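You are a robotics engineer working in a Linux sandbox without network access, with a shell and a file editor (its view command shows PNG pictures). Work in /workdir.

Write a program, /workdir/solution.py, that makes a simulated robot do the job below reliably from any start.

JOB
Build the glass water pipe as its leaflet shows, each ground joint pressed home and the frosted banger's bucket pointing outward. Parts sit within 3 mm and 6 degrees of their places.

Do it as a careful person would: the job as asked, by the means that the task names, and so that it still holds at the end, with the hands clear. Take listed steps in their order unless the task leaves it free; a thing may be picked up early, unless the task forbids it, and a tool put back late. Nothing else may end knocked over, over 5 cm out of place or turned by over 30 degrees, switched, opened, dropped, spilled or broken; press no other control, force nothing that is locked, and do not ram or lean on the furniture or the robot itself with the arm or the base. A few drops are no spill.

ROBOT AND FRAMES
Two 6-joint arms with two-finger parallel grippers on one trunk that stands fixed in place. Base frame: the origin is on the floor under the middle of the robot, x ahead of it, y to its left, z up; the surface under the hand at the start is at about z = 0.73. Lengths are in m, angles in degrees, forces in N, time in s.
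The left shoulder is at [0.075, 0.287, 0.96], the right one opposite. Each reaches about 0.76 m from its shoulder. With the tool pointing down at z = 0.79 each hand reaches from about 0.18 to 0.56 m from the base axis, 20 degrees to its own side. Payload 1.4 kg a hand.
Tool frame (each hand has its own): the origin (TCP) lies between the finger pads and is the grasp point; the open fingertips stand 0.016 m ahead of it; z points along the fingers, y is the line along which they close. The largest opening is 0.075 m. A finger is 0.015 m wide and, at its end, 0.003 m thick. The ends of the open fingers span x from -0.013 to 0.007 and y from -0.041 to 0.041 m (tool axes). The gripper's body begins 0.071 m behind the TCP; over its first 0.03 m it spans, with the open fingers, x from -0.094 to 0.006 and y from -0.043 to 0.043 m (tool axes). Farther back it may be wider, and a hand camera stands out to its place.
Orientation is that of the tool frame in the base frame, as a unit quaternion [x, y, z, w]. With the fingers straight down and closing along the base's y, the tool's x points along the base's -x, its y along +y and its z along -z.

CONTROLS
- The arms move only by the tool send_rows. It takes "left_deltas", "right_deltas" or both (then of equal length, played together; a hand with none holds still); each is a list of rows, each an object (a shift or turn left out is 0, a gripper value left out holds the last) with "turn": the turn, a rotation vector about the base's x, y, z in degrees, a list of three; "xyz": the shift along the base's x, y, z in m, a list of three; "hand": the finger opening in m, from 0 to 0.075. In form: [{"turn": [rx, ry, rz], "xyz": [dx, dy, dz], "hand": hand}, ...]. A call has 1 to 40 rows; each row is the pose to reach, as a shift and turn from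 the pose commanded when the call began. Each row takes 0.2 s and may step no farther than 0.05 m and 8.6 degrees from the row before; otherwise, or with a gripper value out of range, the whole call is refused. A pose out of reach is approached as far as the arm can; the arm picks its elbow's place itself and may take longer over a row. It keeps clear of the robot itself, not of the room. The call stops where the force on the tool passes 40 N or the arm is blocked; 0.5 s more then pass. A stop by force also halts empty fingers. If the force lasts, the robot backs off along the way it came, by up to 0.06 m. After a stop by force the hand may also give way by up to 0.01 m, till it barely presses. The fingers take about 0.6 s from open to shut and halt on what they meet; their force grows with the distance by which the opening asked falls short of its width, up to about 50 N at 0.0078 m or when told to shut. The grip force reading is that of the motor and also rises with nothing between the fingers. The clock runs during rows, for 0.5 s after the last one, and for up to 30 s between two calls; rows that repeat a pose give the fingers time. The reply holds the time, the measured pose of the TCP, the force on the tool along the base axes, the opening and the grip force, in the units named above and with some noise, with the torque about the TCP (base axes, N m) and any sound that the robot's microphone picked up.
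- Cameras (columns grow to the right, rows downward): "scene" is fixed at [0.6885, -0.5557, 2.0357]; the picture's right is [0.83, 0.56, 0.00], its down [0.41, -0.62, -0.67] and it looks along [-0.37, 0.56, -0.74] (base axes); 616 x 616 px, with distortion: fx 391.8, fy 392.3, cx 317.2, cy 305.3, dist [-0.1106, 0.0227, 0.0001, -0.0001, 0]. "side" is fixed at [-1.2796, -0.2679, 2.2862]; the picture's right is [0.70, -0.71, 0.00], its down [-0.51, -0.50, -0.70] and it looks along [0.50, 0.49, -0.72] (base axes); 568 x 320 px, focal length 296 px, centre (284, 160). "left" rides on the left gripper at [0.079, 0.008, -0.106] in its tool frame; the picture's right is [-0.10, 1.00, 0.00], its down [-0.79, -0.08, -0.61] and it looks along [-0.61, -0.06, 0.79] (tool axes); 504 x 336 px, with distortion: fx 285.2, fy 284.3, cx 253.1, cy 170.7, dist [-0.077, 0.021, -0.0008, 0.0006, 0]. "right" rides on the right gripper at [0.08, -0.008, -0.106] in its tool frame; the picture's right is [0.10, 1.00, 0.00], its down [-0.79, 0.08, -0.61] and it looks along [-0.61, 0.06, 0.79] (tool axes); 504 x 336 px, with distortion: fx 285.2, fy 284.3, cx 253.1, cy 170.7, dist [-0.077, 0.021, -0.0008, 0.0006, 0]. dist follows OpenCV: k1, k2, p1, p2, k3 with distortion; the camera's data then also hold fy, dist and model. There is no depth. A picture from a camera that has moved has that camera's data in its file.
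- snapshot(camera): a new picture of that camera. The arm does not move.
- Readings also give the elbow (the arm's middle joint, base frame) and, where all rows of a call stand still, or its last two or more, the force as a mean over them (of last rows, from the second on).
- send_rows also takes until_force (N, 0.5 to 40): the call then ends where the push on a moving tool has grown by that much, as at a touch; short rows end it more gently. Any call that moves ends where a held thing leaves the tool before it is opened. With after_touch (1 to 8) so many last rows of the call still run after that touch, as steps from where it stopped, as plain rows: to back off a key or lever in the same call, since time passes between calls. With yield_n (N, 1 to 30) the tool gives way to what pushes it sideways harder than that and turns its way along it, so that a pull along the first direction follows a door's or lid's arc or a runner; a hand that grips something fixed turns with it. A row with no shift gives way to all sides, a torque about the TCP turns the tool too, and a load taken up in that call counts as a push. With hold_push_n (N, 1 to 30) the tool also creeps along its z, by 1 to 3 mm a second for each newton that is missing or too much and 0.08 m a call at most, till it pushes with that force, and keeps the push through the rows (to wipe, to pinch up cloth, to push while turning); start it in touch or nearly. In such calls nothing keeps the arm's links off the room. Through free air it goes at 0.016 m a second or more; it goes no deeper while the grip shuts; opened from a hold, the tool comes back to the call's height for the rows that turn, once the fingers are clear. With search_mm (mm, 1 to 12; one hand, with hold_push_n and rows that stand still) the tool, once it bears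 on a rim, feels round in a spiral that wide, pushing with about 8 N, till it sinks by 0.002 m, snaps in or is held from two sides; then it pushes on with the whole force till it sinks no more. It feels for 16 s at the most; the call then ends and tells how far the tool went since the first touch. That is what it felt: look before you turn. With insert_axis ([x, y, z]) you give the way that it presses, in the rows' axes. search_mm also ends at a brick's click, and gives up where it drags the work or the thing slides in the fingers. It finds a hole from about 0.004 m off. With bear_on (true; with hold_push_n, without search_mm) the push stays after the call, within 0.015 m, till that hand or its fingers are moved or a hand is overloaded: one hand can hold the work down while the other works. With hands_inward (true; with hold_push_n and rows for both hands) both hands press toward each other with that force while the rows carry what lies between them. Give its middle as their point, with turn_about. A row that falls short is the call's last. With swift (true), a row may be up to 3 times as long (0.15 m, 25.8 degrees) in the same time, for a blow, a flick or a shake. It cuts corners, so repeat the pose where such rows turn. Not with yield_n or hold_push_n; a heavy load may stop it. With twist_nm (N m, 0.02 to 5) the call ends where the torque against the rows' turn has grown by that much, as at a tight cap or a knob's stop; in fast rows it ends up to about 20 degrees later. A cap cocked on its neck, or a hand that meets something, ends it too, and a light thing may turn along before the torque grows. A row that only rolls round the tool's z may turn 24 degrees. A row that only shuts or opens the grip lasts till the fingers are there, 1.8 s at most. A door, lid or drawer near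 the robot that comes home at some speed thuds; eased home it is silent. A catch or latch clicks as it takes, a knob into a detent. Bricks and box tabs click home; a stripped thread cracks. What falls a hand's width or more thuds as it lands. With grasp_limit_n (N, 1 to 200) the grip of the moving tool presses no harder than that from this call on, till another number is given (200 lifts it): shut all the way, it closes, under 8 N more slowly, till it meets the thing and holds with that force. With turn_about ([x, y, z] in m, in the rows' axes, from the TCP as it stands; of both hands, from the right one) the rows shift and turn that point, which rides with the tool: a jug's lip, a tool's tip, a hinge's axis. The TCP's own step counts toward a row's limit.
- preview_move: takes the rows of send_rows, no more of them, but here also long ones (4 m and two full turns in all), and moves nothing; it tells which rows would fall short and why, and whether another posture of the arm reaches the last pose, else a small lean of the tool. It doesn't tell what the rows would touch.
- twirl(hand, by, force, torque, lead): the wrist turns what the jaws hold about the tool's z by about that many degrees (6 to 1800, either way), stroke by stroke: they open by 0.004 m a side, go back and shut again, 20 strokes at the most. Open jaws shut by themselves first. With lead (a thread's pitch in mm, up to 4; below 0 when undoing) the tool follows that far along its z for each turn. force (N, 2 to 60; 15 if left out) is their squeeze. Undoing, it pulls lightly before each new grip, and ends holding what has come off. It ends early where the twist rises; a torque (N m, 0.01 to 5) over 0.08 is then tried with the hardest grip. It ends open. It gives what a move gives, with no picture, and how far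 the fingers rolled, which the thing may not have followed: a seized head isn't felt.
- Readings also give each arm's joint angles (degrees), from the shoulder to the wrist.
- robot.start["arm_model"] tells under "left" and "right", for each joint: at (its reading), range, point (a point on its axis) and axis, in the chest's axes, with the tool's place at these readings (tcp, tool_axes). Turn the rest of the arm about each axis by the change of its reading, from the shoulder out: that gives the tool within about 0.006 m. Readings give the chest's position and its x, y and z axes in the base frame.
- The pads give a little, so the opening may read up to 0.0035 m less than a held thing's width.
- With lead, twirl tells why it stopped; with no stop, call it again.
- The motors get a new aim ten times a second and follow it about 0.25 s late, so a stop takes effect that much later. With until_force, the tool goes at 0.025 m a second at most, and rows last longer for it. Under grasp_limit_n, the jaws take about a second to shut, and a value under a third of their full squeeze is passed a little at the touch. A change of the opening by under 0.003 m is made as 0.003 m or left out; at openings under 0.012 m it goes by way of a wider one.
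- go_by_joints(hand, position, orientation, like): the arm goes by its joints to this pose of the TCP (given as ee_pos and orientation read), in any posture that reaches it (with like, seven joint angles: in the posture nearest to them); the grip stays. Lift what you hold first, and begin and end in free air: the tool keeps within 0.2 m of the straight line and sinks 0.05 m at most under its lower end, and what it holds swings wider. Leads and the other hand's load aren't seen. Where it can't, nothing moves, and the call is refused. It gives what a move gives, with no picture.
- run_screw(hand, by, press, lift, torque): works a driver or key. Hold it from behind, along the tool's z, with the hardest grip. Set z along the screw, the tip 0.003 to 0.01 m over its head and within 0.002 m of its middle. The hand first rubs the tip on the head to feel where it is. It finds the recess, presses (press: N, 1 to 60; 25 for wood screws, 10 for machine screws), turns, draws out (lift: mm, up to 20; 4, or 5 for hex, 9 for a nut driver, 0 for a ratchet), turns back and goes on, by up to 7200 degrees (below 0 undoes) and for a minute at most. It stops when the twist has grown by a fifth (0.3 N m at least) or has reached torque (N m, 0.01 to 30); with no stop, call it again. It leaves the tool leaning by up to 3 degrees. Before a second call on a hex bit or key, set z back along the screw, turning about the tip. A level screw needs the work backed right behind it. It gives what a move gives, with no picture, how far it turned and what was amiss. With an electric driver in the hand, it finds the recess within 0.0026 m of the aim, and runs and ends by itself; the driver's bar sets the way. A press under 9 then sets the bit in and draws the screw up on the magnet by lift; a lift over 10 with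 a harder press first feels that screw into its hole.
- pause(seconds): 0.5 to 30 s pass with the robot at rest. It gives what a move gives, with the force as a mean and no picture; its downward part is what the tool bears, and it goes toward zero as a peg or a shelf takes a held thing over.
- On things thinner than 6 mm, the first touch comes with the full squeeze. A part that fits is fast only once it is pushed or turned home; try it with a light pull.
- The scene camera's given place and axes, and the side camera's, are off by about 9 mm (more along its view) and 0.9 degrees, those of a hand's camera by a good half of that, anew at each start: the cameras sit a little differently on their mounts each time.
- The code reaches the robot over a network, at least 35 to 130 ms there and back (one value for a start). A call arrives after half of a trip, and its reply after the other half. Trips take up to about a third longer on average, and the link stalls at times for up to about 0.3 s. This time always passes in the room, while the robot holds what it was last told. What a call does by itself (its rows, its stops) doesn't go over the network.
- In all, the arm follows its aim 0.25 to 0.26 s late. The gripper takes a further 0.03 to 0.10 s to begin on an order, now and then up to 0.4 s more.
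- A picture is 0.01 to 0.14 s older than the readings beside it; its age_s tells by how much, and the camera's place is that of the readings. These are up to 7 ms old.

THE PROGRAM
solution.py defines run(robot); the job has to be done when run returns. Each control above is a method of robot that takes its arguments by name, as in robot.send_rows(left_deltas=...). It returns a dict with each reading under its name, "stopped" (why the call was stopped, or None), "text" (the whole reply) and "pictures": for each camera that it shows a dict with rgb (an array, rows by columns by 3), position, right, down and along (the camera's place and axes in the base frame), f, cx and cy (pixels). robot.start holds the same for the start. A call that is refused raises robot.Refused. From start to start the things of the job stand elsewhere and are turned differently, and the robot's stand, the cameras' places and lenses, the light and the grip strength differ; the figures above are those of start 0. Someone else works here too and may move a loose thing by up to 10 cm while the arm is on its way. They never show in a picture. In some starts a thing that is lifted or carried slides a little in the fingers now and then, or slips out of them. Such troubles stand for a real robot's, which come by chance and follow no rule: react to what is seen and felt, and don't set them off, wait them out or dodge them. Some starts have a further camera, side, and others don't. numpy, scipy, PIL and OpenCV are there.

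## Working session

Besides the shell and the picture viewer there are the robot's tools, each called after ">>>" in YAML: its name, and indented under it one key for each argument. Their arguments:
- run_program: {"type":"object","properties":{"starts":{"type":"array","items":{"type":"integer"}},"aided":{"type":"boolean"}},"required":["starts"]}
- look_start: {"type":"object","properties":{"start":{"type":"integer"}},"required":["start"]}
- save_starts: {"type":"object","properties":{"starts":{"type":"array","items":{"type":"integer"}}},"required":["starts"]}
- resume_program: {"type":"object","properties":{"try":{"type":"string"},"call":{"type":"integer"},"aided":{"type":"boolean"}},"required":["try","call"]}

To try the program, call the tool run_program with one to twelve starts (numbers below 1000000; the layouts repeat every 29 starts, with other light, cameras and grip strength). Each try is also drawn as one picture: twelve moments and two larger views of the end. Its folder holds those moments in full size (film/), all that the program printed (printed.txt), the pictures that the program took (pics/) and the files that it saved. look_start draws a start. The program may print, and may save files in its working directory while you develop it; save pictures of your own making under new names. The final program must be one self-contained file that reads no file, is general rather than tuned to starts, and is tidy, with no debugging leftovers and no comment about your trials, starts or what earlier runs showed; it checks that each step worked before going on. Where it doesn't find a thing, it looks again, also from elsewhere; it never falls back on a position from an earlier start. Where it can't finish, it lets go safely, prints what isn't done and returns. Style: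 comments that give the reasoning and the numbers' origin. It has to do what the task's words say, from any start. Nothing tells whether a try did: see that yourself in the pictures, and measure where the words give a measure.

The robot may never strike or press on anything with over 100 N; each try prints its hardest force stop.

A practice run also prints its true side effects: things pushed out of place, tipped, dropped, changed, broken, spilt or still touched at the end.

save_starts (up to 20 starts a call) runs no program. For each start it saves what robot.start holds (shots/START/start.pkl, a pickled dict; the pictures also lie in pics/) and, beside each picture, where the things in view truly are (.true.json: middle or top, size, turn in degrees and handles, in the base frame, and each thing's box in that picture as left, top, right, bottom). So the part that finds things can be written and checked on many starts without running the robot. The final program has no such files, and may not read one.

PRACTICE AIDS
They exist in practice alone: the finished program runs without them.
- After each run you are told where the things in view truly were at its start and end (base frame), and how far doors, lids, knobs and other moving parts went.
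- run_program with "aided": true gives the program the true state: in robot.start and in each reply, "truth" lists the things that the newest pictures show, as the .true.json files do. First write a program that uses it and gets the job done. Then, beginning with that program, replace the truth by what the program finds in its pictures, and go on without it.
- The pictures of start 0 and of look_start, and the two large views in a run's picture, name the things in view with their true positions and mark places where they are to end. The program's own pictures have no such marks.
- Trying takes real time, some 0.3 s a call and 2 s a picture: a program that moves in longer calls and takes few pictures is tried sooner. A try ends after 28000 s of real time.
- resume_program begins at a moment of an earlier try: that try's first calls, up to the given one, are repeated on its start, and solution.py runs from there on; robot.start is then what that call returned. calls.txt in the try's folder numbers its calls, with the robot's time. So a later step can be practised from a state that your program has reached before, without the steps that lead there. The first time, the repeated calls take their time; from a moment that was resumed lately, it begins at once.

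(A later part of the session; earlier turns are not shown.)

```bash
cd /workdir && cat src/52_view.py src/60_motion.py src/65_eyes.py
```

```text
# ----------------------------------------------------------------------------- seeing

def segment(rgb):
    """The chance of each look, for blocks of 2 x 2 pixels, by the small U-Net at the end of this file.
    Glass has no colour or edge of its own to go by, so it has to be told from its surroundings."""
    layers = iter(network())

    def layer(x):
        kernel, bias = next(layers)
        rim = len(kernel) // 2
        windows = sliding_window_view(np.pad(x, ((rim, rim), (rim, rim), (0, 0))), kernel.shape[:2], (0, 1))
        return np.tensordot(windows, kernel, ((3, 4, 2), (0, 1, 2))) + bias

    def block(x):
        x = np.maximum(x, 0)
        return np.maximum(x + layer(x), 0)

    def fold(x):
        return x.reshape(len(x) // 2, 2, x.shape[1] // 2, -1).swapaxes(1, 2).reshape(len(x) // 2, x.shape[1] // 2, -1)

    def unfold(x):
        return x.reshape(*x.shape[:2], 2, -1).swapaxes(1, 2).reshape(2 * len(x), 2 * x.shape[1], -1)

    rows, columns = rgb.shape[:2]
    x = (np.sqrt(rgb / white_of(rgb) + 0.02) - 0.7) @ np.array([[1, 1, 1], [4, 0, -4], [-3, 6, -3]]).T
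    levels = [np.pad(x.astype(np.float32), ((0, -rows % 16), (0, -columns % 16), (0, 0)))]
    for _ in range(4):
        levels.append(block(layer(fold(levels[-1]))))
    x = block(levels.pop())
    for finer in levels[:0:-1]:
        x = block(unfold(layer(x)) + finer)
    x = layer(np.maximum(layer(x), 0))[:rows // 2, :columns // 2]
    x = np.exp(x - x.max(2, keepdims=True))
    return np.moveaxis(x / x.sum(2, keepdims=True), 2, 0).copy()


def white_of(rgb):
    """The brightness of the table and the wall, which fill most of any picture."""
    return max(np.percentile(rgb[::4, ::4].mean(2), 85), 1)


def sample(image, pixels):
    pixels = np.asarray(pixels, np.float32)
    return cv2.remap(image, pixels[..., 0], pixels[..., 1], cv2.INTER_LINEAR, borderMode=cv2.BORDER_REPLICATE)


class View:
    """One picture of a hand's camera, with what it shows and the way between points and pixels."""

    def __init__(self, arm, picture):
        self.arm, self.rgb = arm, picture["rgb"]
        self.focal, self.centre = picture["f"], np.array([picture["cx"], picture["cy"]])
        self.scale = np.array([picture["f"], picture.get("fy", picture["f"])])
        self.dist = np.array(picture.get("dist", np.zeros(5)), float)
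        self.extent = np.array(self.rgb.shape[1::-1])
        self.chances = segment(self.rgb)
        self.clutter = self.chances[CLEAR:].sum(0)  # any of the parts
        # The fingers are dark; their edge lies half way between the darkest and the brightest nearby.
        shade = cv2.GaussianBlur((self.rgb.mean(2) / white_of(self.rgb)).astype(np.float32), (0, 0), 0.7)
        low, high = cv2.erode(shade, np.ones((7, 7))), cv2.dilate(shade, np.ones((7, 7)))
        self.darkness = 0.5 + 2 * (np.where((low < 0.45) & (high - low > 0.2), (low + high) / 2, 0.45) - shade)

    def chance(self, look, pixels):
        return sample(self.darkness, pixels) if look == OTHER else sample(self.chances[look], (pixels - 0.5) / 2)

    def edges(self, pixels, normals, looks, reach):
        """How far out along each normal its look ends, the nearest end within reach, and how sharply (0: not at all)."""
        steps = np.arange(-reach, reach + 1)
        spots = pixels[:, None] + normals[:, None] * steps[:, None]
        profiles = np.zeros(spots.shape[:2])
        for look in set(looks):
            profiles[looks == look] = self.chance(look, spots[looks == look])
        inner, outer = profiles[:, :-1] - 0.5, 0.5 - profiles[:, 1:]
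        ends = (inner >= 0) & (outer > 0) & self.inside(spots[:, 1:], 1)
        # Where a rack or the plate gives way to a part, it is only hidden and does not end.
        ends &= ~np.isin(looks, (BAMBOO, PLATE))[:, None] | (sample(self.clutter, (spots[:, 1:] - 0.5) / 2) < 0.25)
        places = steps[:-1] + inner / np.maximum(inner + outer, 1e-9) * ends
        nearest = np.arange(len(pixels)), np.where(ends, abs(places), np.inf).argmin(1)
        return places[nearest], ends[nearest] * np.clip((inner + outer)[nearest] / 0.25, 0, 1)

    def distort(self, flat):
        k1, k2, p1, p2, k3 = self.dist
        x, y = flat[..., 0], flat[..., 1]
        rr = np.minimum(x * x + y * y, 2.5)
        grow = 1 + rr * (k1 + rr * (k2 + rr * k3))
        return np.stack([x * grow + 2 * p1 * x * y + p2 * (rr + 2 * x * x),
                         y * grow + p1 * (rr + 2 * y * y) + 2 * p2 * x * y], -1)

    def project(self, camera, points):
        local = carry(inverse(camera), points)
        return self.distort(local[..., :2] / np.maximum(local[..., 2:], 1e-3)) * self.scale + self.centre

    def rays(self, camera, pixels):
        flat = bent = (pixels - self.centre) / self.scale
        for _ in range(4):
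            flat = flat + bent - self.distort(flat)
        return unit(np.c_[flat, np.ones(len(flat))] @ camera[:3, :3].T)

    def inside(self, pixels, border=3):
        return ((pixels > border) & (pixels < self.extent - 1 - border)).all(-1)

    def normals(self, camera, points, along, outward):
        """Pixels of outline points, their outward normals in the picture, and which are in view."""
        pixels = self.project(camera, points)
        normals = unit((self.project(camera, points + 1e-4 * along) - pixels)[:, ::-1] * (1e3, -1e3))
        normals *= np.where(((self.project(camera, points + 1e-4 * outward) - pixels) * normals).sum(1) < 0, -1, 1)[:, None]
        return pixels, normals, self.inside(pixels) & ((points - camera[:3, 3]) @ camera[:3, 2] > 0.02)

    def gradients(self, camera, points, normals):
        """Pixels that each point's picture moves along its normal for each metre that it moves."""
        moved = self.project(camera, points[:, None] + 1e-5 * np.eye(3)) - self.project(camera, points)[:, None]
        return (moved * normals[:, None]).sum(2) / 1e-5


# ----------------------------------------------------------------------------- moving

class Hands:
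    """The robot's controls in terms of true tool poses.

    A joint comes to rest short of its aim by its friction and sag. Every move therefore
    changes the aim by as much as the joints have to change, which keeps that lag out of it."""

    def __init__(self, robot, world):
        self.robot, self.world, self.snaps = robot, world, 0
        self.note(robot.start)
        self.aim = {arm: arm.q for arm in world.arms.values()}
        for arm in world.arms.values():
            arm.reported_mount = inverse(arm.read) @ self.reported_camera(robot.start["pictures"][arm.name])

    @staticmethod
    def reported_camera(picture):
        axes = Rotation.from_matrix(np.c_[picture["right"], picture["down"], picture["along"]]).as_matrix()
        return frame(picture["position"], axes)

    def note(self, reply):
        self.reply = reply
        self.snaps += "snap" in reply.get("text", "")
        for arm in self.world.arms.values():
            axes = Rotation.from_quat(reply[arm.name + "_orientation"]).as_matrix()
            arm.set_read(frame(reply[arm.name + "_ee_pos"], axes))
            arm.opening = reply[arm.name + "_opening"]

    def force(self, arm):
        """The force on the tool, as a mean where the last rows stood still."""
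        return np.array(self.reply.get(arm.name + "_mean force", self.reply[arm.name + "_contact_force"]))

    def picture(self, arm):
        picture = self.robot.snapshot(camera=arm.name)["pictures"][arm.name]
        arm.set_read(self.reported_camera(picture) @ inverse(arm.reported_mount))
        self.world.age(arm)
        return View(arm, picture)

    def play(self, arm, aims, opening=None, **options):
        """Send the arm through these joint aims, a row each. Tells whether it got through them all."""
        fingers = {} if opening is None else {"hand": float(np.clip(opening, 0, 0.075))}
        for first in range(0, len(aims), 40):
            batch, start = np.array(aims[first:first + 40]), forward(arm.side, self.aim[arm])[0]
            steps = [between(start, pose) for pose in forward(arm.side, batch)[0]]
            rows = [dict(fingers, xyz=shift.tolist(), turn=(rotvec / DEG).tolist()) for shift, rotvec in steps]
            try:
                self.note(self.robot.send_rows(**{arm.name + "_deltas": rows}, **options))
            except self.robot.Refused:
                return False
            # After a stop, or a row that fell short, the robot takes the pose where it is for its aim.
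            if self.reply["stopped"] or "out of reach" in self.reply["text"]:
                self.aim.update({each: each.q for each in (self.aim if self.reply["stopped"] else [arm])})
                self.note(self.robot.pause(seconds=1.5))  # what has slipped out comes to rest, and the fingers shut
                return False
            self.aim[arm] = batch[-1]
        return True

    @staticmethod
    def paced(arm, along, stride):
        """Rows along these joint angles that step by stride at most, and by 7.5 degrees."""
        poses = forward(arm.side, along)[0]
        turns = length(rotvec_of(poses[1:, :3, :3] @ poses[:-1, :3, :3].swapaxes(1, 2)))
        time = np.r_[0, np.cumsum(np.maximum(length(np.diff(poses[:, :3, 3], axis=0)) / stride, turns / (7.5 * DEG)) + 1e-6)]
        rows = np.linspace(0, time[-1], 2 + int(time[-1]))[1:]
        return list(np.transpose([np.interp(rows, time, angles) for angles in along.T]))

    def aim_for(self, arm, aim, stride=0.012, still=0):
        """Change the joints' aim and hold it for so many rows."""
        return self.play(arm, self.paced(arm, np.array([self.aim[arm], aim]), stride) + [aim] * still)

    def glide(self, arm, pose, stride=0.012, still=0, opening=None):
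        """Take the tool to a pose nearby along a straight line."""
        shift, rotvec = between(arm.pose, pose)
        shares = np.linspace(0, 1, 2 + int(length(shift) / 0.015 + length(rotvec) / 0.2))
        along = np.array([arm.reading_at(moved_by(arm.pose, share * shift, share * rotvec)) for share in shares])
        rows = self.paced(arm, along - along[0] + self.aim[arm], stride)
        return self.play(arm, rows + rows[-1:] * still, opening)

    def settle(self, arm, pose, within=0.8 * MM, tries=3):
        """Correct until the tool is at pose; its height matters half as much. Tells whether the way was free:
        friction swallows up to 7 mm of a correction, and one that fails by more is taken back."""
        for _ in range(tries):
            aim, (shift, rotvec) = self.aim[arm], between(arm.pose, pose)
            if length(shift * (1, 1, 0.5)) < within and length(rotvec) < 1.2 * DEG:
                break
            if not self.glide(arm, moved_by(arm.pose, shift, 0.8 * rotvec)):
                return False
            if length(between(arm.pose, pose)[0]) > max(0.7 * length(shift), 8 * MM):
                self.aim_for(arm, aim)
                return False
        return True

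    def follow(self, arm, legs, opening=None):
        """Play a route of the planner's: slowly where there is little room, with a halt at each corner."""
        rows, lag = [], self.aim[arm] - arm.q
        way = np.cumsum([0] + [length(along[-1] - along[0]) for along, _ in legs])
        for (along, room), begin, end in zip(legs, way, way[1:]):
            # After a long way the joints end up with another lag, which is best taken as none.
            share = np.linspace(begin, end, len(along))[:, None] / max(way[-1], 0.5)
            rows += self.paced(arm, along + (1 - share) * lag, np.clip(np.minimum(room[1:], room[:-1]), 0.012, 0.04))
            rows += rows[-1:]
        return self.play(arm, rows, opening)

    def fingers(self, arm, opening, **options):
        """Five rows also cover the half second by which the gripper may begin late."""
        return self.play(arm, [self.aim[arm]] * 5, opening, **options)


# ----------------------------------------------------------------------------- finding things

# Spreads for World.loosen: mm along and degrees about x, y and z.
STANDING = np.array([1, 1, 0, 0, 0, 0.4])           # per mm by which a rack or the base may have slid
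ROLLING = np.array([1, 1, 0.1, 0.3, 0.3, 2])        # the same for a loose part
SLIPPING = np.array([1, 0.1, 1, 0.2, 1.5, 0.2])     # the same between the pads, in the tool's axes
IN_SOCKET = np.array([0.3, 0.3, 1, 0.8, 0.8, 1.5])  # the same in a hole
LYING = np.array([1, 1, 0.6, 1.5, 1.5, 2])          # a loose part seen afresh, which may lean on something


class Window:
    """What a view shows around a place, on a square grid of rays, for judging one body's poses there."""

    def __init__(self, world, view, body, centre):
        camera = view.arm.camera
        self.body, self.eye = body, camera[:3, 3]
        self.weight = length(centre - self.eye) ** -2
        grid = np.transpose(combinations(*[np.linspace(-1.5, 1.5, 40) * body.radius] * 2))
        self.rays = unit(centre - self.eye + grid @ swing(UP, unit(centre - self.eye))[:, :2].T)
        pixels = view.project(camera, self.eye + self.rays)
        self.depth = np.where(view.inside(pixels) & (self.rays @ camera[:3, 2] > 0.5), np.inf, 0)
        if body.solids is RACK:
            self.depth[sample(view.clutter, (pixels[None] - 0.5) / 2)[0] > 0.5] = 0
        for owner, solid, pose in world.screens(view.arm):
            if owner is not body:
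                hit = first_hit([solid], pose, self.eye, self.rays)
                # In front of something with the same look, the body would not show either.
                self.depth = np.minimum(self.depth, np.where(np.isfinite(hit) & (solid.look in body.looks), 0, hit))
        self.chance = sum(view.chance(look, pixels[None])[0] for look in body.looks) * (self.depth > 0)

    def overlap(self, pose):
        """Area that both the pose and the picture give to the body, and area that either does."""
        hit = first_hit(self.body.solids, pose, self.eye, self.rays)
        shows = hit < self.depth
        both, unseen = self.chance[shows].sum(), np.isfinite(hit).sum() - shows.sum()
        return self.weight * np.array([both, shows.sum() + self.chance.sum() - both + 0.05 * unseen + 1])


def likeness(windows, pose):
    both, either = sum(window.overlap(pose) for window in windows)
    return both / either


class Eyes:
    """Keeps the world's poses true to the hand cameras' pictures."""

    def __init__(self, world, hands):
        self.world, self.hands = world, hands

    def look(self, *arms):
        views = [self.hands.picture(arm) for arm in arms]
        self.update(views)
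        return views

    def update(self, views):
        world = self.world
        bodies = [body for body in world.bodies.values() if not body.lost and body.solids is not LEAFLET]
        for body in bodies:
            if body.parent is None or isinstance(body.parent, Arm):
                self.doubt(body, 0.2 if body.parent is None else 0.6)
        world.fit(views, bodies)

    def doubt(self, body, by):
        """Allow for the body's having moved by some mm, in the ways that its support lets it."""
        if isinstance(body.parent, Arm):
            self.world.loosen(body, by * SLIPPING, body.parent.pose)
        elif body.parent is not None:
            self.world.loosen(body, by * IN_SOCKET, body.pose)
        else:
            self.world.loosen(body, by * (ROLLING if body.name in SEATS else STANDING))

    def confirm(self, body, views):
        """Whether the views show the body where it is thought to be, after following a small move of it."""
        world = self.world
        for by in (4, 12):
            before, saved = world.agreement(views, body), world.save()
            if before > 0.7:
                break
            self.doubt(body, by)
            self.update(views)
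            if world.agreement(views, body) < max(before + 0.1, 0.55):
                world.restore(saved)
        return world.agreement(views, body) > 0.45

    def refute(self, body, views):
        """Whether the views ought to show a good stretch of the body's outline, and do not."""
        return not self.confirm(body, views) and len(self.world.shown(views, body)) > 25

    def revise(self, older):
        """Give older views the benefit of what has been learnt about the arms' lasting errors since."""
        for view in older:
            view.arm.restore(np.r_[self.world.arms[view.arm.side].errors[:18], view.arm.errors[18:]], 0)

    def windows(self, body, views, centre):
        return [Window(self.world, view, body, centre) for view in views]

    def blobs(self, body, view):
        """Rays to the largest patches of the body's look that nothing known accounts for."""
        camera, chance = view.arm.camera, view.chances[body.solids[0].look].copy()
        rows, columns = np.nonzero(chance > 0.1)
        rays = view.rays(camera, np.c_[columns, rows] * 2 + 0.5)
        for owner, solid, pose in self.world.screens(view.arm):
            if owner is not body and solid.look in body.looks:
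                hit = np.isfinite(first_hit([solid], pose, camera[:3, 3], rays))
                chance[rows[hit], columns[hit]] = 0
        patches = cv2.GaussianBlur(chance, (0, 0), 2) > 0.3
        _, _, stats, centres = cv2.connectedComponentsWithStats(patches.astype(np.uint8))
        rays = view.rays(camera, centres[1 + np.argsort(-stats[1:, cv2.CC_STAT_AREA])] * 2 + 0.5)
        x, y, _ = (camera[:3, 3] + rays * (TABLE_Z + body.middle[2] - camera[2, 3]) / np.minimum(rays[:, 2:], -0.01)).T
        return rays[(x > 0.12) & (x < 1) & (abs(y) < BENCH_HALF_WIDTH)][:3]

    def guesses(self, body, eye, ray):
        """Stacks of poses that put the body's middle on the ray: one for the table, one for a rack's top."""
        if body.name in SEATS:
            rests = np.r_[rest_poses(body), frame(-body.middle * (1, 1, 0))[None]]
            poses = (upright((0, 0, 0), np.arange(18) * 20 * DEG)[:, None] @ rests).reshape(-1, 4, 4)
        else:
            poses = upright((0, 0, 0), np.arange(-30, 31, 15) * DEG)  # these face the robot, more or less
        for level in (0, RACK_TOP) if body.name in SEATS else (0,):
            heights = carry(poses, body.middle)[:, 2]
            spots = eye + np.outer((TABLE_Z + level + heights - eye[2]) / min(ray[2], -0.01), ray)
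            spot = spots.mean(0)
            on_rack = any(clearance_from(RACK, rack.pose, spot[None])[0] < body.radius
                          for rack in self.world.racks.values() if not rack.lost)
            if on_rack or not level:
                yield spot, shifted(poses, spots - np.outer(heights, UP))

    def suits(self, body, spot):
        """The racks look alike, and are told apart by their side."""
        return all(side * spot[1] > 0.05 for side, rack in self.world.racks.items() if rack is body)

    @staticmethod
    def climb(body, windows, pose):
        """Slide and turn the pose on its support for as long as that makes it more like the pictures."""
        best, stride = likeness(windows, pose), 0.3
        while stride > 0.02:
            about = frame(carry(pose, body.middle))
            steps = np.r_[np.eye(3), -np.eye(3)] * stride
            tries = about @ upright(steps * (body.radius, body.radius, 0), steps[:, 2]) @ inverse(about) @ pose
            values = [likeness(windows, each) for each in tries]
            if max(values) > best + 0.002:
                best, pose = max(values), tries[np.argmax(values)]
            else:
                stride /= 2
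        return best, pose

    def find(self, body, views, least=0.55):
        """Search the views for the body, wherever it may rest. Tells whether a pose was at least this like them."""
        world, found, spots = self.world, [], []
        for view in views:
            for ray in self.blobs(body, view):
                for spot, poses in self.guesses(body, view.arm.camera[:3, 3], ray):
                    if self.suits(body, spot) and all(length(spot - other) > 0.25 * body.radius for other in spots):
                        spots.append(spot)
                        windows = self.windows(body, views, spot)
                        windows = sorted(windows, key=lambda window: -window.weight * window.chance.sum())[:3]
                        values = np.array([likeness(windows, pose) for pose in poses])
                        found += [(values[k], poses[k], windows) for k in np.argsort(-values)[:8]]
        found.sort(key=lambda guess: -guess[0])
        found = [self.climb(body, windows, pose) for value, pose, windows in found[:10] if value > 0.6 * found[0][0] > 0.07]
        found.sort(key=lambda guess: -guess[0])
        places = [(None, pose) for _, pose in found[:5 if body.name in SEATS else 1]] + list(world.holes(body))
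        saved, results = world.save(), []
        for parent, pose in places + ([(None, body.pose)] if body.known and not body.parent else []):
            world.put(body, parent, pose, 2 * IN_SOCKET if parent else 5 * LYING if body.name in SEATS else 30 * STANDING)
            if body.solids is not LEAFLET:
                world.fit(views, [body])
            # In a hole less of a part shows, and a likeness is less likely to be chance.
            results.append((likeness(self.windows(body, views, body.centre), body.pose) + 0.2 * bool(parent), world.save()))
            world.restore(saved)
        value, best = max(results, key=lambda result: result[0], default=(0, None))
        if value > least:
            world.restore(best)
            world.loosen(body, 1.5 * (IN_SOCKET if body.parent else LYING if body.name in SEATS else STANDING))
        return value > least

    def find_fixtures(self, views, older):
        """Find the base and the racks, or find them anew where they fit badly."""
        for body in (self.world.base, *self.world.racks.values()):
            # Until both cameras have seen the base, they disagree by centimetres, so each is taken alone.
            for chosen in [views + older] if older else [[view] for view in views]:
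                if body.lost or older and self.world.agreement(views + older, body) < 0.6:
                    self.find(body, chosen)
                    self.update(views)
                    self.revise(older)
        if self.world.bench is None and not self.world.base.lost:
            self.world.bench = frame(self.world.base.pose[:3, 3])

    def fill_racks(self, parts, views):
        """Put those of the parts in their holes in the racks that the views show there."""
        world, saved = self.world, {part: (part.parent, part.local, part.missed) for part in parts}
        parts = [part for part in parts if not world.racks[SLOTS[part.name][0]].lost]
        for part in parts:
            rack = world.racks[SLOTS[part.name][0]]
            world.put(part, rack, rack.pose @ slot_pose(part.name), IN_SOCKET * (1, 1, 0.3, 1, 1, 1), rack.pose @ slot_pose(part.name))
        for part in [part for part in parts if likeness(self.windows(part, views, part.centre), part.pose) < 0.3]:
            part.parent, part.local, part.missed = saved[part]


def frozen(views):
    """The views with their cameras fixed where they stand now, for use after the arms have moved on."""
    for view in views:
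        view.arm = copy.copy(view.arm)
    return views
```

```bash
cd /workdir && cat src/55_plan.py
```

```text
# ----------------------------------------------------------------------------- planning

BACK_OFF = 0.05      # along the fingers, which takes their tips clear of any part
SPARE = 0.018        # by which the fingers open wider than the part
LEAST_SPARE = 0.007  # the same where it lies close to something; the aim is good to 2 mm a side
LIFT = 0.045         # takes any part out of its hole in the rack
FIRM_PUSH = 22       # N; the ground joints snap home at 5 to 17
GOOD_ENOUGH = 3.2    # merit of a move that needs no search for a regrasp; the best have about 4.7
PARK = {side: frame((0.30, 0.33 * side, 1.02), tool_axes(0.0, 25 * DEG)) for side in (1, -1)}


class Grips:
    """The ways to hold a part: tool poses in its frame, with width, worth and the push that each may give.

    The fingers close across one of its cylinders, pitched by any angle to the cylinder's axis. A grip on a mere
    rim, or on what goes into the socket, only serves to turn the part over, and may give no push."""

    def __init__(self, part):
        poses, widths, worths, pushes = [], [], [], []
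        for solid in part.solids:
            for z0, z1, r0, slope in zip(solid.z0, solid.z1, solid.r0, solid.slope):
                in_socket = solid is part.solids[0] and z0 < (SEATS[part.name][2] - 0.1) * MM
                rim = z1 - z0 < 5 * MM
                if abs(slope) > 0.05 or z1 - z0 < (3.4 if part.round else 9) * MM or in_socket and not part.round:
                    continue
                height, depth, pitch, spin = combinations(
                    np.linspace(z0 + 2 * MM, z1 - 2 * MM, 1 if rim else 4), np.array([0, 6, 11]) * MM,
                    np.arange(-175, 180, 10) * DEG, [0.0] if part.round else np.arange(24) * 15 * DEG)
                tools = frame(np.outer(height, UP), tool_axes(spin, pitch)) @ frame(np.outer(-depth, UP))
                contact = self.contact(tools, z0, z1)
                width, tools = 2 * max(r0, r0 + slope * (z1 - z0)), solid.pose @ tools
                good = contact > min(4 * MM, 0.9 * (z1 - z0))
                # No wider piece of the part may come between the fingers, even 2 mm off the aim.
                for miss in (-2 * MM, 2 * MM):
                    points = hand_points(shifted(tools[good], miss * solid.pose[:3, 2]), width + 1 * MM)
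                    room = clearance_from(part.solids, frame(), points.reshape(-1, 3), 0.045)
                    good[good] = (room.reshape(points.shape[:2]) > HAND_RADII).all(1)
                # Held far beside its foot, a part aims badly. A push there pries, and from about 1 N m on tips the base.
                lever = length(carry(solid.pose, np.outer(height[good], UP))[:, :2])
                poses += [tools[good]]
                widths += [np.full(good.sum(), width)]
                worths += [np.minimum(contact[good] / (14 * MM), 1) - 15 * depth[good] - 750 * lever ** 2]
                pushes += [np.minimum(0.75 / np.maximum(lever, 1e-3), 0 if rim or in_socket else 30)]
        self.poses, self.widths, self.worths, self.pushes = map(np.concatenate, (poses, widths, worths, pushes))

    @staticmethod
    def contact(tools, z0, z1):
        """Length of the cylinder's axis that lies on the pads, 2 mm inside the fingers' edges."""
        x, _, z = np.moveaxis(carry(inverse(tools), np.outer(np.linspace(z0, z1, 24), UP)), -1, 0) / MM
        at, far, _ = np.array(FINGER_SECTIONS[::-1]).T
        return ((abs(z - 0.5) < 12.5) & (x < 6) & (x > np.interp(z, at, far) + 2)).mean(1) * (z1 - z0)


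def resting(part, axes):
    """The part's pose with these axes in which it touches a level top and has its middle over the origin."""
    return frame(np.r_[-(axes @ part.middle)[:2], -(part.skin @ axes[2]).min()], axes)


def rest_poses(part):
    """How a part can rest on a level top, the steadiest way first."""
    normals = -ConvexHull(part.skin).equations[:, :3]
    if part.round:
        outline = np.c_[np.hypot(*part.skin[:, :2].T), part.skin[:, 2]]
        flat = -ConvexHull(np.r_[outline, outline * (-1, 1)]).equations
        normals = np.c_[abs(flat[:, 0]), 0 * flat[:, 0], flat[:, 1]]
    heights = (((part.skin.mean(0) if part.round else part.middle) - part.skin) @ normals.T).max(0)
    kept = []
    for k in np.argsort(heights):
        near = angle_between(normals, normals[k]) < 25 * DEG
        if heights[k] < heights[near].min() + 1 * MM and all(angle_between(normals[k], n) > 12 * DEG for n in kept):
            kept.append(normals[k])
    return np.array([resting(part, swing(normal, UP)) for normal in kept])


def backed_off(pose, by=BACK_OFF):
    return shifted(pose, -by * pose[..., :3, 2])


class Move:
    """Taking a part with a grip (the tool's pose in its frame) and bringing it to the pose goal."""

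    def __init__(self, merit, arm, grip, width, spare, push, goal, to_seat):
        self.merit, self.arm, self.grip, self.width, self.spare, self.push = merit, arm, grip, width, spare, push
        self.goal, self.to_seat = goal, to_seat


class Planner:
    """Finds grips, viewpoints and ways for the arms that keep clear of everything known."""

    def __init__(self, world):
        self.world, self.random = world, np.random.default_rng(0)
        self.grips = {name: Grips(world.bodies[name]) for name in SEATS}
        self.failed = []  # tool poses at which something went wrong; others are tried first

    def room(self, arm, poses, opening, ignore=(), close=(), sweep=(0,)):
        """Clearance of the arm and its load at each tool pose, with the other arm shifted by each of sweep. The
        fingertips may come 6 mm nearer to the table and to the bodies in close, since a touch there is harmless."""
        world = self.world
        _, joints, axes = arm.placed(arm.reading_at(poses))
        forearm = np.stack([joints[:, 3] + share * (joints[:, 2] - joints[:, 3]) for share in (0, 0.25, 0.5)]
                           + [joints[:, 4] + share * WRIST_MOTOR * arm.side * axes[:, 4] for share in (0.55, 0.92)], 1)
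        loads = [body for body in world.known_bodies() if body.parent is arm and body not in ignore]
        points = np.concatenate([hand_points(poses, opening), forearm]
                                + [carry(poses @ body.local, body.skin) for body in loads], 1)
        radii, leeway = np.zeros((2, points.shape[1]))
        radii[:len(HAND_RADII) + 5] = np.r_[HAND_RADII, [0.05] * 5]
        leeway[np.flatnonzero(HAND_POINTS[:, 2] > -0.02)] = 6 * MM
        room, flat = points[..., 2] - TABLE_Z + leeway, points.reshape(-1, 3)
        # The leaflet and the robot are known less well than the glass, so they get a wider berth.
        things = [(body.solids, body.pose, leeway if body in close else -0.01 if body.solids is LEAFLET else 0)
                  for body in world.known_bodies() if body not in ignore and body not in loads]
        things += [(PLATFORM, frame(), -0.005)]
        if world.bench is not None:
            things += [(CORNER, world.bench, 0)]
            room = np.minimum(room, BENCH_HALF_WIDTH - abs(points[..., 1] - world.bench[1, 3]))
        things += [(solids, shifted(pose, by), -0.015) for solids, pose in world.arms[-arm.side].whole() for by in sweep]
        for solids, pose, allowance in things:
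            room = np.minimum(room, clearance_from(solids, pose, flat, 0.1).reshape(room.shape) + allowance)
        return (room - radii).min(1)

    def merit(self, arm, poses, widths, lift, part, close, spare):
        """How good each tool pose is for closing on the part or letting it go; -inf where it will not do."""
        merit = np.full(len(poses), -np.inf)
        index = np.flatnonzero((abs(poses[:, 2, 1]) < 0.3) & (poses[:, 2, 2] < 0.1))
        poses, widths = poses[index], widths[index]
        q = arm.reading_at(np.array([poses, shifted(poses, lift * UP), backed_off(poses)]))
        q, margin = q[0], joint_margin(q).min(0)
        room = np.where(margin > 4 * DEG, 1.0, -1.0)
        for tools, opening in ((poses, widths + spare), (poses, widths), (backed_off(poses), widths + spare)):
            left = np.flatnonzero(room > 2 * MM)
            for batch in (left[first:first + 300] for first in range(0, len(left), 300)):
                room[batch] = np.minimum(room[batch], self.room(arm, tools[batch], opening[batch], [part], close, ()))
        ease = np.minimum(room / (12 * MM), 1) + np.minimum(margin / (12 * DEG), 1)
        strain = abs(poses[:, 2, 1]) + 0.1 * abs(q[:, 5]) + 0.1 * abs(q[:, 4] - np.pi / 2)
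        for failed in self.failed:
            strain += 0.7 * (abs((poses - failed) * (1, 1, 1, 10)).max((1, 2)) < 0.35)
        merit[index] = np.where(room > 2 * MM, ease - strain, -np.inf)
        return merit

    def rate(self, arm, part, poses, grips, widths, lift, close=(), spare=SPARE):
        """Merit of each grip (columns) on the part at each pose (rows), and the poses spun about its axis to suit."""
        poses = poses[:, None]
        if part.round:
            axis = poses[..., :3, 2]
            tilted = turn(np.multiply.outer(angle_between(axis, UP), (0, 1, 0)))
            poses = (upright(poses[..., :3, 3], heading(axis)) @ frame(axes=tilted)
                     @ upright((0, 0, 0), np.arange(24) * 15 * DEG))
        tools = poses[:, None] @ grips[:, None]
        widths = np.broadcast_to(widths[:, None], tools.shape[:3]).ravel()
        merit = self.merit(arm, tools.reshape(-1, 4, 4), widths, lift, part, close, spare).reshape(tools.shape[:3])
        return merit.max(2), poses[np.arange(len(poses))[:, None], merit.argmax(2)]

    def rate_seat(self, arm, part, grips, widths):
        """Like rate, at the part's seat. A low pitch lets the camera see the joint and spares the soft wrist.
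        The banger can also be stood in its socket with its bucket turned aside, at the cost of another move."""
        spins = np.zeros(1) if part.round else np.r_[-120:-29:15, 0, 30:121:15] * DEG
        merit, poses = self.rate(arm, part, self.world.seat(part) @ upright((0, 0, 0), spins), grips, widths,
                                 CLEAR_HEIGHTS[part.name] + 0.02, [self.world.bodies[SEATS[part.name][0]]])
        pitch = angle_between(grips[:, :3, 2], -UP) * np.where(grips[:, 2, 0] < 0, 1, -1.5)
        merit -= 0.8 * abs(pitch - 12 * DEG) + 1.5 * (spins != 0)[:, None]
        return merit.max(0), poses[merit.argmax(0), np.arange(len(grips))]

    def rate_pick(self, arm, part, grips, widths, spare):
        supports = [self.world.base, *self.world.racks.values(), part.parent]
        merit, poses = self.rate(arm, part, part.pose[None], grips, widths, LIFT, supports, spare)
        return merit[0], poses[0]

    def rests(self, part):
        """How the part can be left on the table: in each steady rest and, on a wide foot, so nearly upright
        that it will right itself. The banger is also stood up, to be caught by its bucket."""
        rests, lean = rest_poses(part), self.steadiness(part, frame()) - 12 * DEG
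        rests = [rest[:3, :3] for k, rest in enumerate(rests) if abs(rest[2, 2]) < 0.9
                 and (k == 0 or (self.steadiness(part, rest) > 10 * DEG if part.round else k == 1))]
        return rests + [np.eye(3), turn((0, lean, 0))] * bool(lean > 8 * DEG or not part.round)

    def places(self, part, axes):
        """Poses on the table, which begins 0.26 m before the kit's middle, for a part that is tilted
        like these axes, with 25 mm to spare for rolling."""
        count = 30 if axes[2, 2] > 0.9 else 200
        spots = self.world.bench[:3, 3] + self.random.uniform((-0.18, -0.42, 0), (0.06, 0.42, 0), (4 * count, 3))
        poses = upright(spots, self.random.uniform(-np.pi, np.pi, len(spots))) @ resting(part, axes)
        points = carry(poses, part.skin)
        room = np.min([clearance_from(body.solids, body.pose, points.reshape(-1, 3)).reshape(points.shape[:2]).min(1)
                       for body in self.world.known_bodies() if body is not part], 0)
        return poses[room > 0.025][:count]

    @staticmethod
    def steadiness(part, rest):
        """The angle by which a part at rest has to tip lengthwise before it falls."""
        x, _, z = carry(rest, part.skin).T
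        foot = x[z < 0.5 * MM] - x.mean()
        return np.arctan2(min(foot.max(), -foot.min()), z.mean())

    @staticmethod
    def spread_out(grips, merit, count):
        """The best grips that differ from one another in their direction."""
        chosen = []
        for k in np.argsort(-merit):
            if merit[k] == -np.inf or len(chosen) == count:
                break
            if all(abs(grips[k, :3, :3] - grips[j, :3, :3]).max() > 0.1 for j in chosen):
                chosen.append(k)
        return np.array(chosen, int)

    def move(self, merit, arm, part, k, spare, start, goal, to_seat):
        """The move with the part's grip k, which was rated with the part spun to start and to goal."""
        grips, spin = self.grips[part.name], inverse(part.pose) @ start
        return Move(merit, arm, spin @ grips.poses[k], grips.widths[k], spare, grips.pushes[k], goal @ inverse(spin), to_seat)

    def seat_worths(self, part):
        """For each arm: what each grip is worth for seating the part, and the part's pose then. A grip that cannot
        press a joint home costs a second one, in which nothing else matters as much."""
        grips, worths = self.grips[part.name], {}
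        cost = 0 if part.name in DROP_IN else 6 if self.world.in_socket(part) else 0.4
        for arm in self.world.arms.values():
            merit, poses = self.rate_seat(arm, part, grips.poses, grips.widths)
            merit[grips.pushes == 0] = -np.inf
            lags = lag_per_newton(*arm.placed(arm.reading_at(poses @ grips.poses))[1:], poses[:, None, :3, 3])
            push = np.minimum(grips.pushes, MOST_LAG / abs(lags).max(1))
            worths[arm] = merit + grips.worths - cost * np.maximum(1 - push / FIRM_PUSH, 0), poses
        return worths

    def stopovers(self, part, worths):
        """The places on the table from which the part is best taken to its seat, with that move's merit.
        Where there is no such move, it is still some gain if the part gets nearer to upright, or else
        just into the open and crosswise to the arm, where the wrist can pitch farthest to raise it."""
        grips, chosen = self.grips[part.name], []
        for places in (self.places(part, axes) for axes in self.rests(part)):
            gain = places[:, 2, 2] - part.pose[2, 2]
            onward = np.where(gain > 0.3, gain - 3, 0.5 * abs(places[:, 1, 2]) - 4.4)
            for arm, (worth, _) in worths.items():
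                few = self.spread_out(grips.poses, worth, 20 if part.round else 60)
                if len(few):
                    merit = self.rate(arm, part, places, grips.poses[few], grips.widths[few], LIFT)[0]
                    onward = np.maximum(onward, (merit + worth[few]).max(1))
            best = np.argsort(-onward)[:50]
            chosen.append((places[best], onward[best]))
        return map(np.concatenate, zip(*chosen))

    def next_move(self, part, spare):
        """The pick and the put-down that bring the part to its seat, or else to a place on the table
        from where a new grip will: a lying part is first turned so that it points at the arm."""
        grips, worths, moves = self.grips[part.name], self.seat_worths(part), []
        for arm, (worth, goals) in worths.items():
            fit = np.flatnonzero(worth > -np.inf)
            if len(fit):
                merit, starts = self.rate_pick(arm, part, grips.poses[fit], grips.widths[fit], spare)
                best = (merit + worth[fit]).argmax()
                k = fit[best]
                moves.append(self.move(merit[best] + worth[k], arm, part, k, spare, starts[best], goals[k], True))
        if not self.world.in_socket(part) and all(move.merit < GOOD_ENOUGH for move in moves):
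            places, onward = self.stopovers(part, worths)
            for arm in worths:
                picks, starts = self.rate_pick(arm, part, grips.poses, grips.widths, spare)
                few = self.spread_out(grips.poses, picks + grips.worths, 25 if part.round else 60)
                if len(few):
                    merit, goals = self.rate(arm, part, places, grips.poses[few], grips.widths[few], LIFT)
                    # The worse of the two moves counts most, and a regrasp has to gain something.
                    first = merit + (picks + grips.worths)[few] - 0.8
                    merit = 0.8 * np.minimum(first, onward[:, None]) + 0.1 * (first + onward[:, None]) - 0.5
                    place, k = np.unravel_index(merit.argmax(), merit.shape)
                    moves.append(self.move(merit.max(), arm, part, few[k], spare, starts[few[k]], goals[place, k], False))
        return max((move for move in moves if move.merit > -5), default=None, key=lambda move: move.merit)

    def put_down(self, part):
        """The best pose on the table for the part as it sits in the hand now: at worst, tilted as it is."""
        arm, (places, onward) = part.parent, self.stopovers(part, self.seat_worths(part))
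        places = np.concatenate([places] + [self.places(part, axes) for axes in self.rests(part) + [part.pose[:3, :3]]])
        onward = np.r_[np.maximum(onward, 0), np.zeros(len(places) - len(onward))]
        merit, goals = self.rate(arm, part, places, inverse(part.local)[None], np.array([arm.opening]), LIFT)
        return goals[(merit[:, 0] + onward).argmax(), 0]

    def stroke(self, part):
        """For a loose part that no grip fits: a level stroke of the shut fingers through its middle that pushes it
        toward more room, and rather toward the robot. Gives the arm and the tool's first and last pose, or None."""
        world, points, strokes = self.world, carry(part.pose, part.skin), []
        low, high = points[:, 2].min(), points[:, 2].max()
        way, behind, share, yaw, pitch = combinations(np.arange(16) * np.pi / 8, (0.4, 0.7, 1), (0.3, 0.6, 0.85),
                                                      np.arange(-80, 81, 40) * DEG, (0, 25 * DEG))
        ways = np.c_[np.cos(way), np.sin(way), 0 * way]
        others = [body for body in world.known_bodies() if body is not part and carry(body.pose, body.skin)[:, 2].max() > low + 5 * MM]
        ahead = points + np.multiply.outer((0.01, 0.025, 0.045), ways)[:, :, None]
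        room = np.min([clearance_from(body.solids, body.pose, ahead.reshape(-1, 3), 0.04) for body in others], 0)
        room = room.reshape(ahead.shape[:3]).min(2)
        gain = np.where(room.min(0) > -2 * MM, room[2] / 0.02 - share, -np.inf) + np.sign(world.bench[0, 3] - 0.08 - part.centre[0]) * ways[:, 0]
        for arm in world.arms.values():
            tips = np.c_[np.tile(part.centre[:2], (len(way), 1)), low + share * (high - low)]
            middles = backed_off(frame(tips, tool_axes(heading(part.centre - SHOULDER[arm.side]) + yaw, pitch)), 0.015)
            first, last = shifted(middles, -ways * (behind * part.radius + 0.01)[:, None]), shifted(middles, 0.015 * ways)
            merit, supports = gain.copy(), [world.base, *world.racks.values()]
            for poses, ignore in ((first, ()), (backed_off(first), ()), (middles, [part]), (last, [part]), (backed_off(last), [part])):
                left = np.flatnonzero((merit > -np.inf) & (joint_margin(arm.reading_at(poses)) > 4 * DEG))
                clear = left[self.room(arm, poses[left], 0.0, ignore, supports) > 3 * MM]
                merit[np.setdiff1d(np.arange(len(merit)), clear)] = -np.inf
            strokes.append((merit.max(), arm, first[merit.argmax()], last[merit.argmax()]))
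        best = max(strokes, key=lambda stroke: stroke[0])
        return best[1:] if best[0] > -np.inf else None

    def viewpoint(self, arm, target, distance, unlike=(), ignore=(), sweep=(0,)):
        """A tool pose whose camera sees the target from about this distance, clear of the fingers
        in the picture and, as far as can be, square to the directions in unlike."""
        yaw, pitch, far, side = combinations(np.arange(-120, 121, 15), np.arange(-25, 70, 13), (1, 1.25, 1.55), (-0.35, 0, 0.35))
        tools = frame(axes=tool_axes(heading(target - SHOULDER[arm.side]) + yaw * DEG, pitch * DEG))
        cameras = tools @ arm.mount
        sights = (cameras[:, :3, :3] @ unit(np.c_[side, 0 * side - 0.24, 0 * side + 1])[..., None])[..., 0]
        tools = shifted(tools, target - sights * (far * distance)[:, None] - cameras[:, :3, 3])
        q = arm.reading_at(tools)
        # The hand stays above any part that may be lying about unseen.
        keep = (joint_margin(q) > 6 * DEG) & (hand_points(tools, arm.opening)[..., 2].min(1) > TABLE_Z + 0.07)
        tools, sights, q, far, side = tools[keep], sights[keep], q[keep], far[keep], side[keep]
        if not len(tools):
            return None
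        room = self.room(arm, tools, arm.opening, sweep=sweep)
        hidden = np.zeros(len(tools))
        for offset in np.r_[np.eye(3), -np.eye(3)] * 0.012:
            hidden += np.any([first_hit([solid], pose, target + offset, -sights) < far * distance
                              for owner, solid, pose in self.world.screens(arm) if owner is not arm and owner not in ignore], 0)
        merit = np.minimum(room / 0.04, 1) - 0.3 * hidden - (far - 1) - 0.2 * abs(side) - 0.05 * length(q - arm.q)
        for other in unlike:
            merit += 2 * length(np.cross(sights, unit(other))) / len(unlike)
        merit[room < 0.02] = -np.inf
        return tools[merit.argmax()] if merit.max() > -np.inf else None

    def route(self, arm, goal, opening, least=0.0):
        """Joint angles along a clear way to a goal with at least this room, and the room at each; None if there is none.
        The way is the cheapest through a few raised poses, whose legs are checked only as they are needed."""
        ends = np.array([arm.pose, goal])
        raised = [shifted(ends, height * UP + back * unit((SHOULDER[arm.side] - ends[:, :3, 3]) * (1, 1, 0)))
                  for height, back in ((0.03, 0), (0.07, 0), (0.13, 0), (0.06, 0.07), (0.14, 0.1), (0, 0.08))]
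        q = arm.reading_at(np.concatenate([ends, backed_off(ends), PARK[arm.side][None]] + raised))
        q = np.r_[q, q[:2].mean(0) + self.random.normal(size=(12, 6)) * (0.2, 0.3, 0.3, 0.3, 0.2, 0.2)]
        poses = arm.placed(q)[0]
        room = self.room(arm, poses, opening)
        if room[1] < least or joint_margin(q[1]) < 0.5 * DEG:
            return None
        floor = min(0.012, room[0] - 2 * MM, room[1] - 2 * MM)
        keep = np.r_[True, True, (joint_margin(q[2:]) > 3 * DEG) & (room[2:] > floor)]
        q, poses = q[keep], poses[keep]
        cost = length(poses[:, None, :3, 3] - poses[:, :3, 3]) + 0.1 * length(q[:, None] - q) + 0.02
        legs = {}
        while True:
            total, previous = dijkstra(cost, indices=0, return_predecessors=True)
            if np.isinf(total[1]):
                return None
            stops = [1]
            while stops[0]:
                stops.insert(0, previous[stops[0]])
            pairs = list(zip(stops, stops[1:]))
            if all(pair in legs for pair in pairs):
                return [legs[pair] for pair in pairs]
            for a, b in set(pairs) - set(legs):
                along = np.linspace(q[a], q[b], 3 + int(cost[a, b] / 0.012))
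                room = self.room(arm, arm.placed(along)[0], opening)
                legs[a, b] = along, room
                crowding = (np.maximum(1 - room / 0.035, 0) ** 2).mean()
                cost[a, b] = cost[a, b] * (1 + 25 * crowding) if room.min() >= floor else np.inf
```

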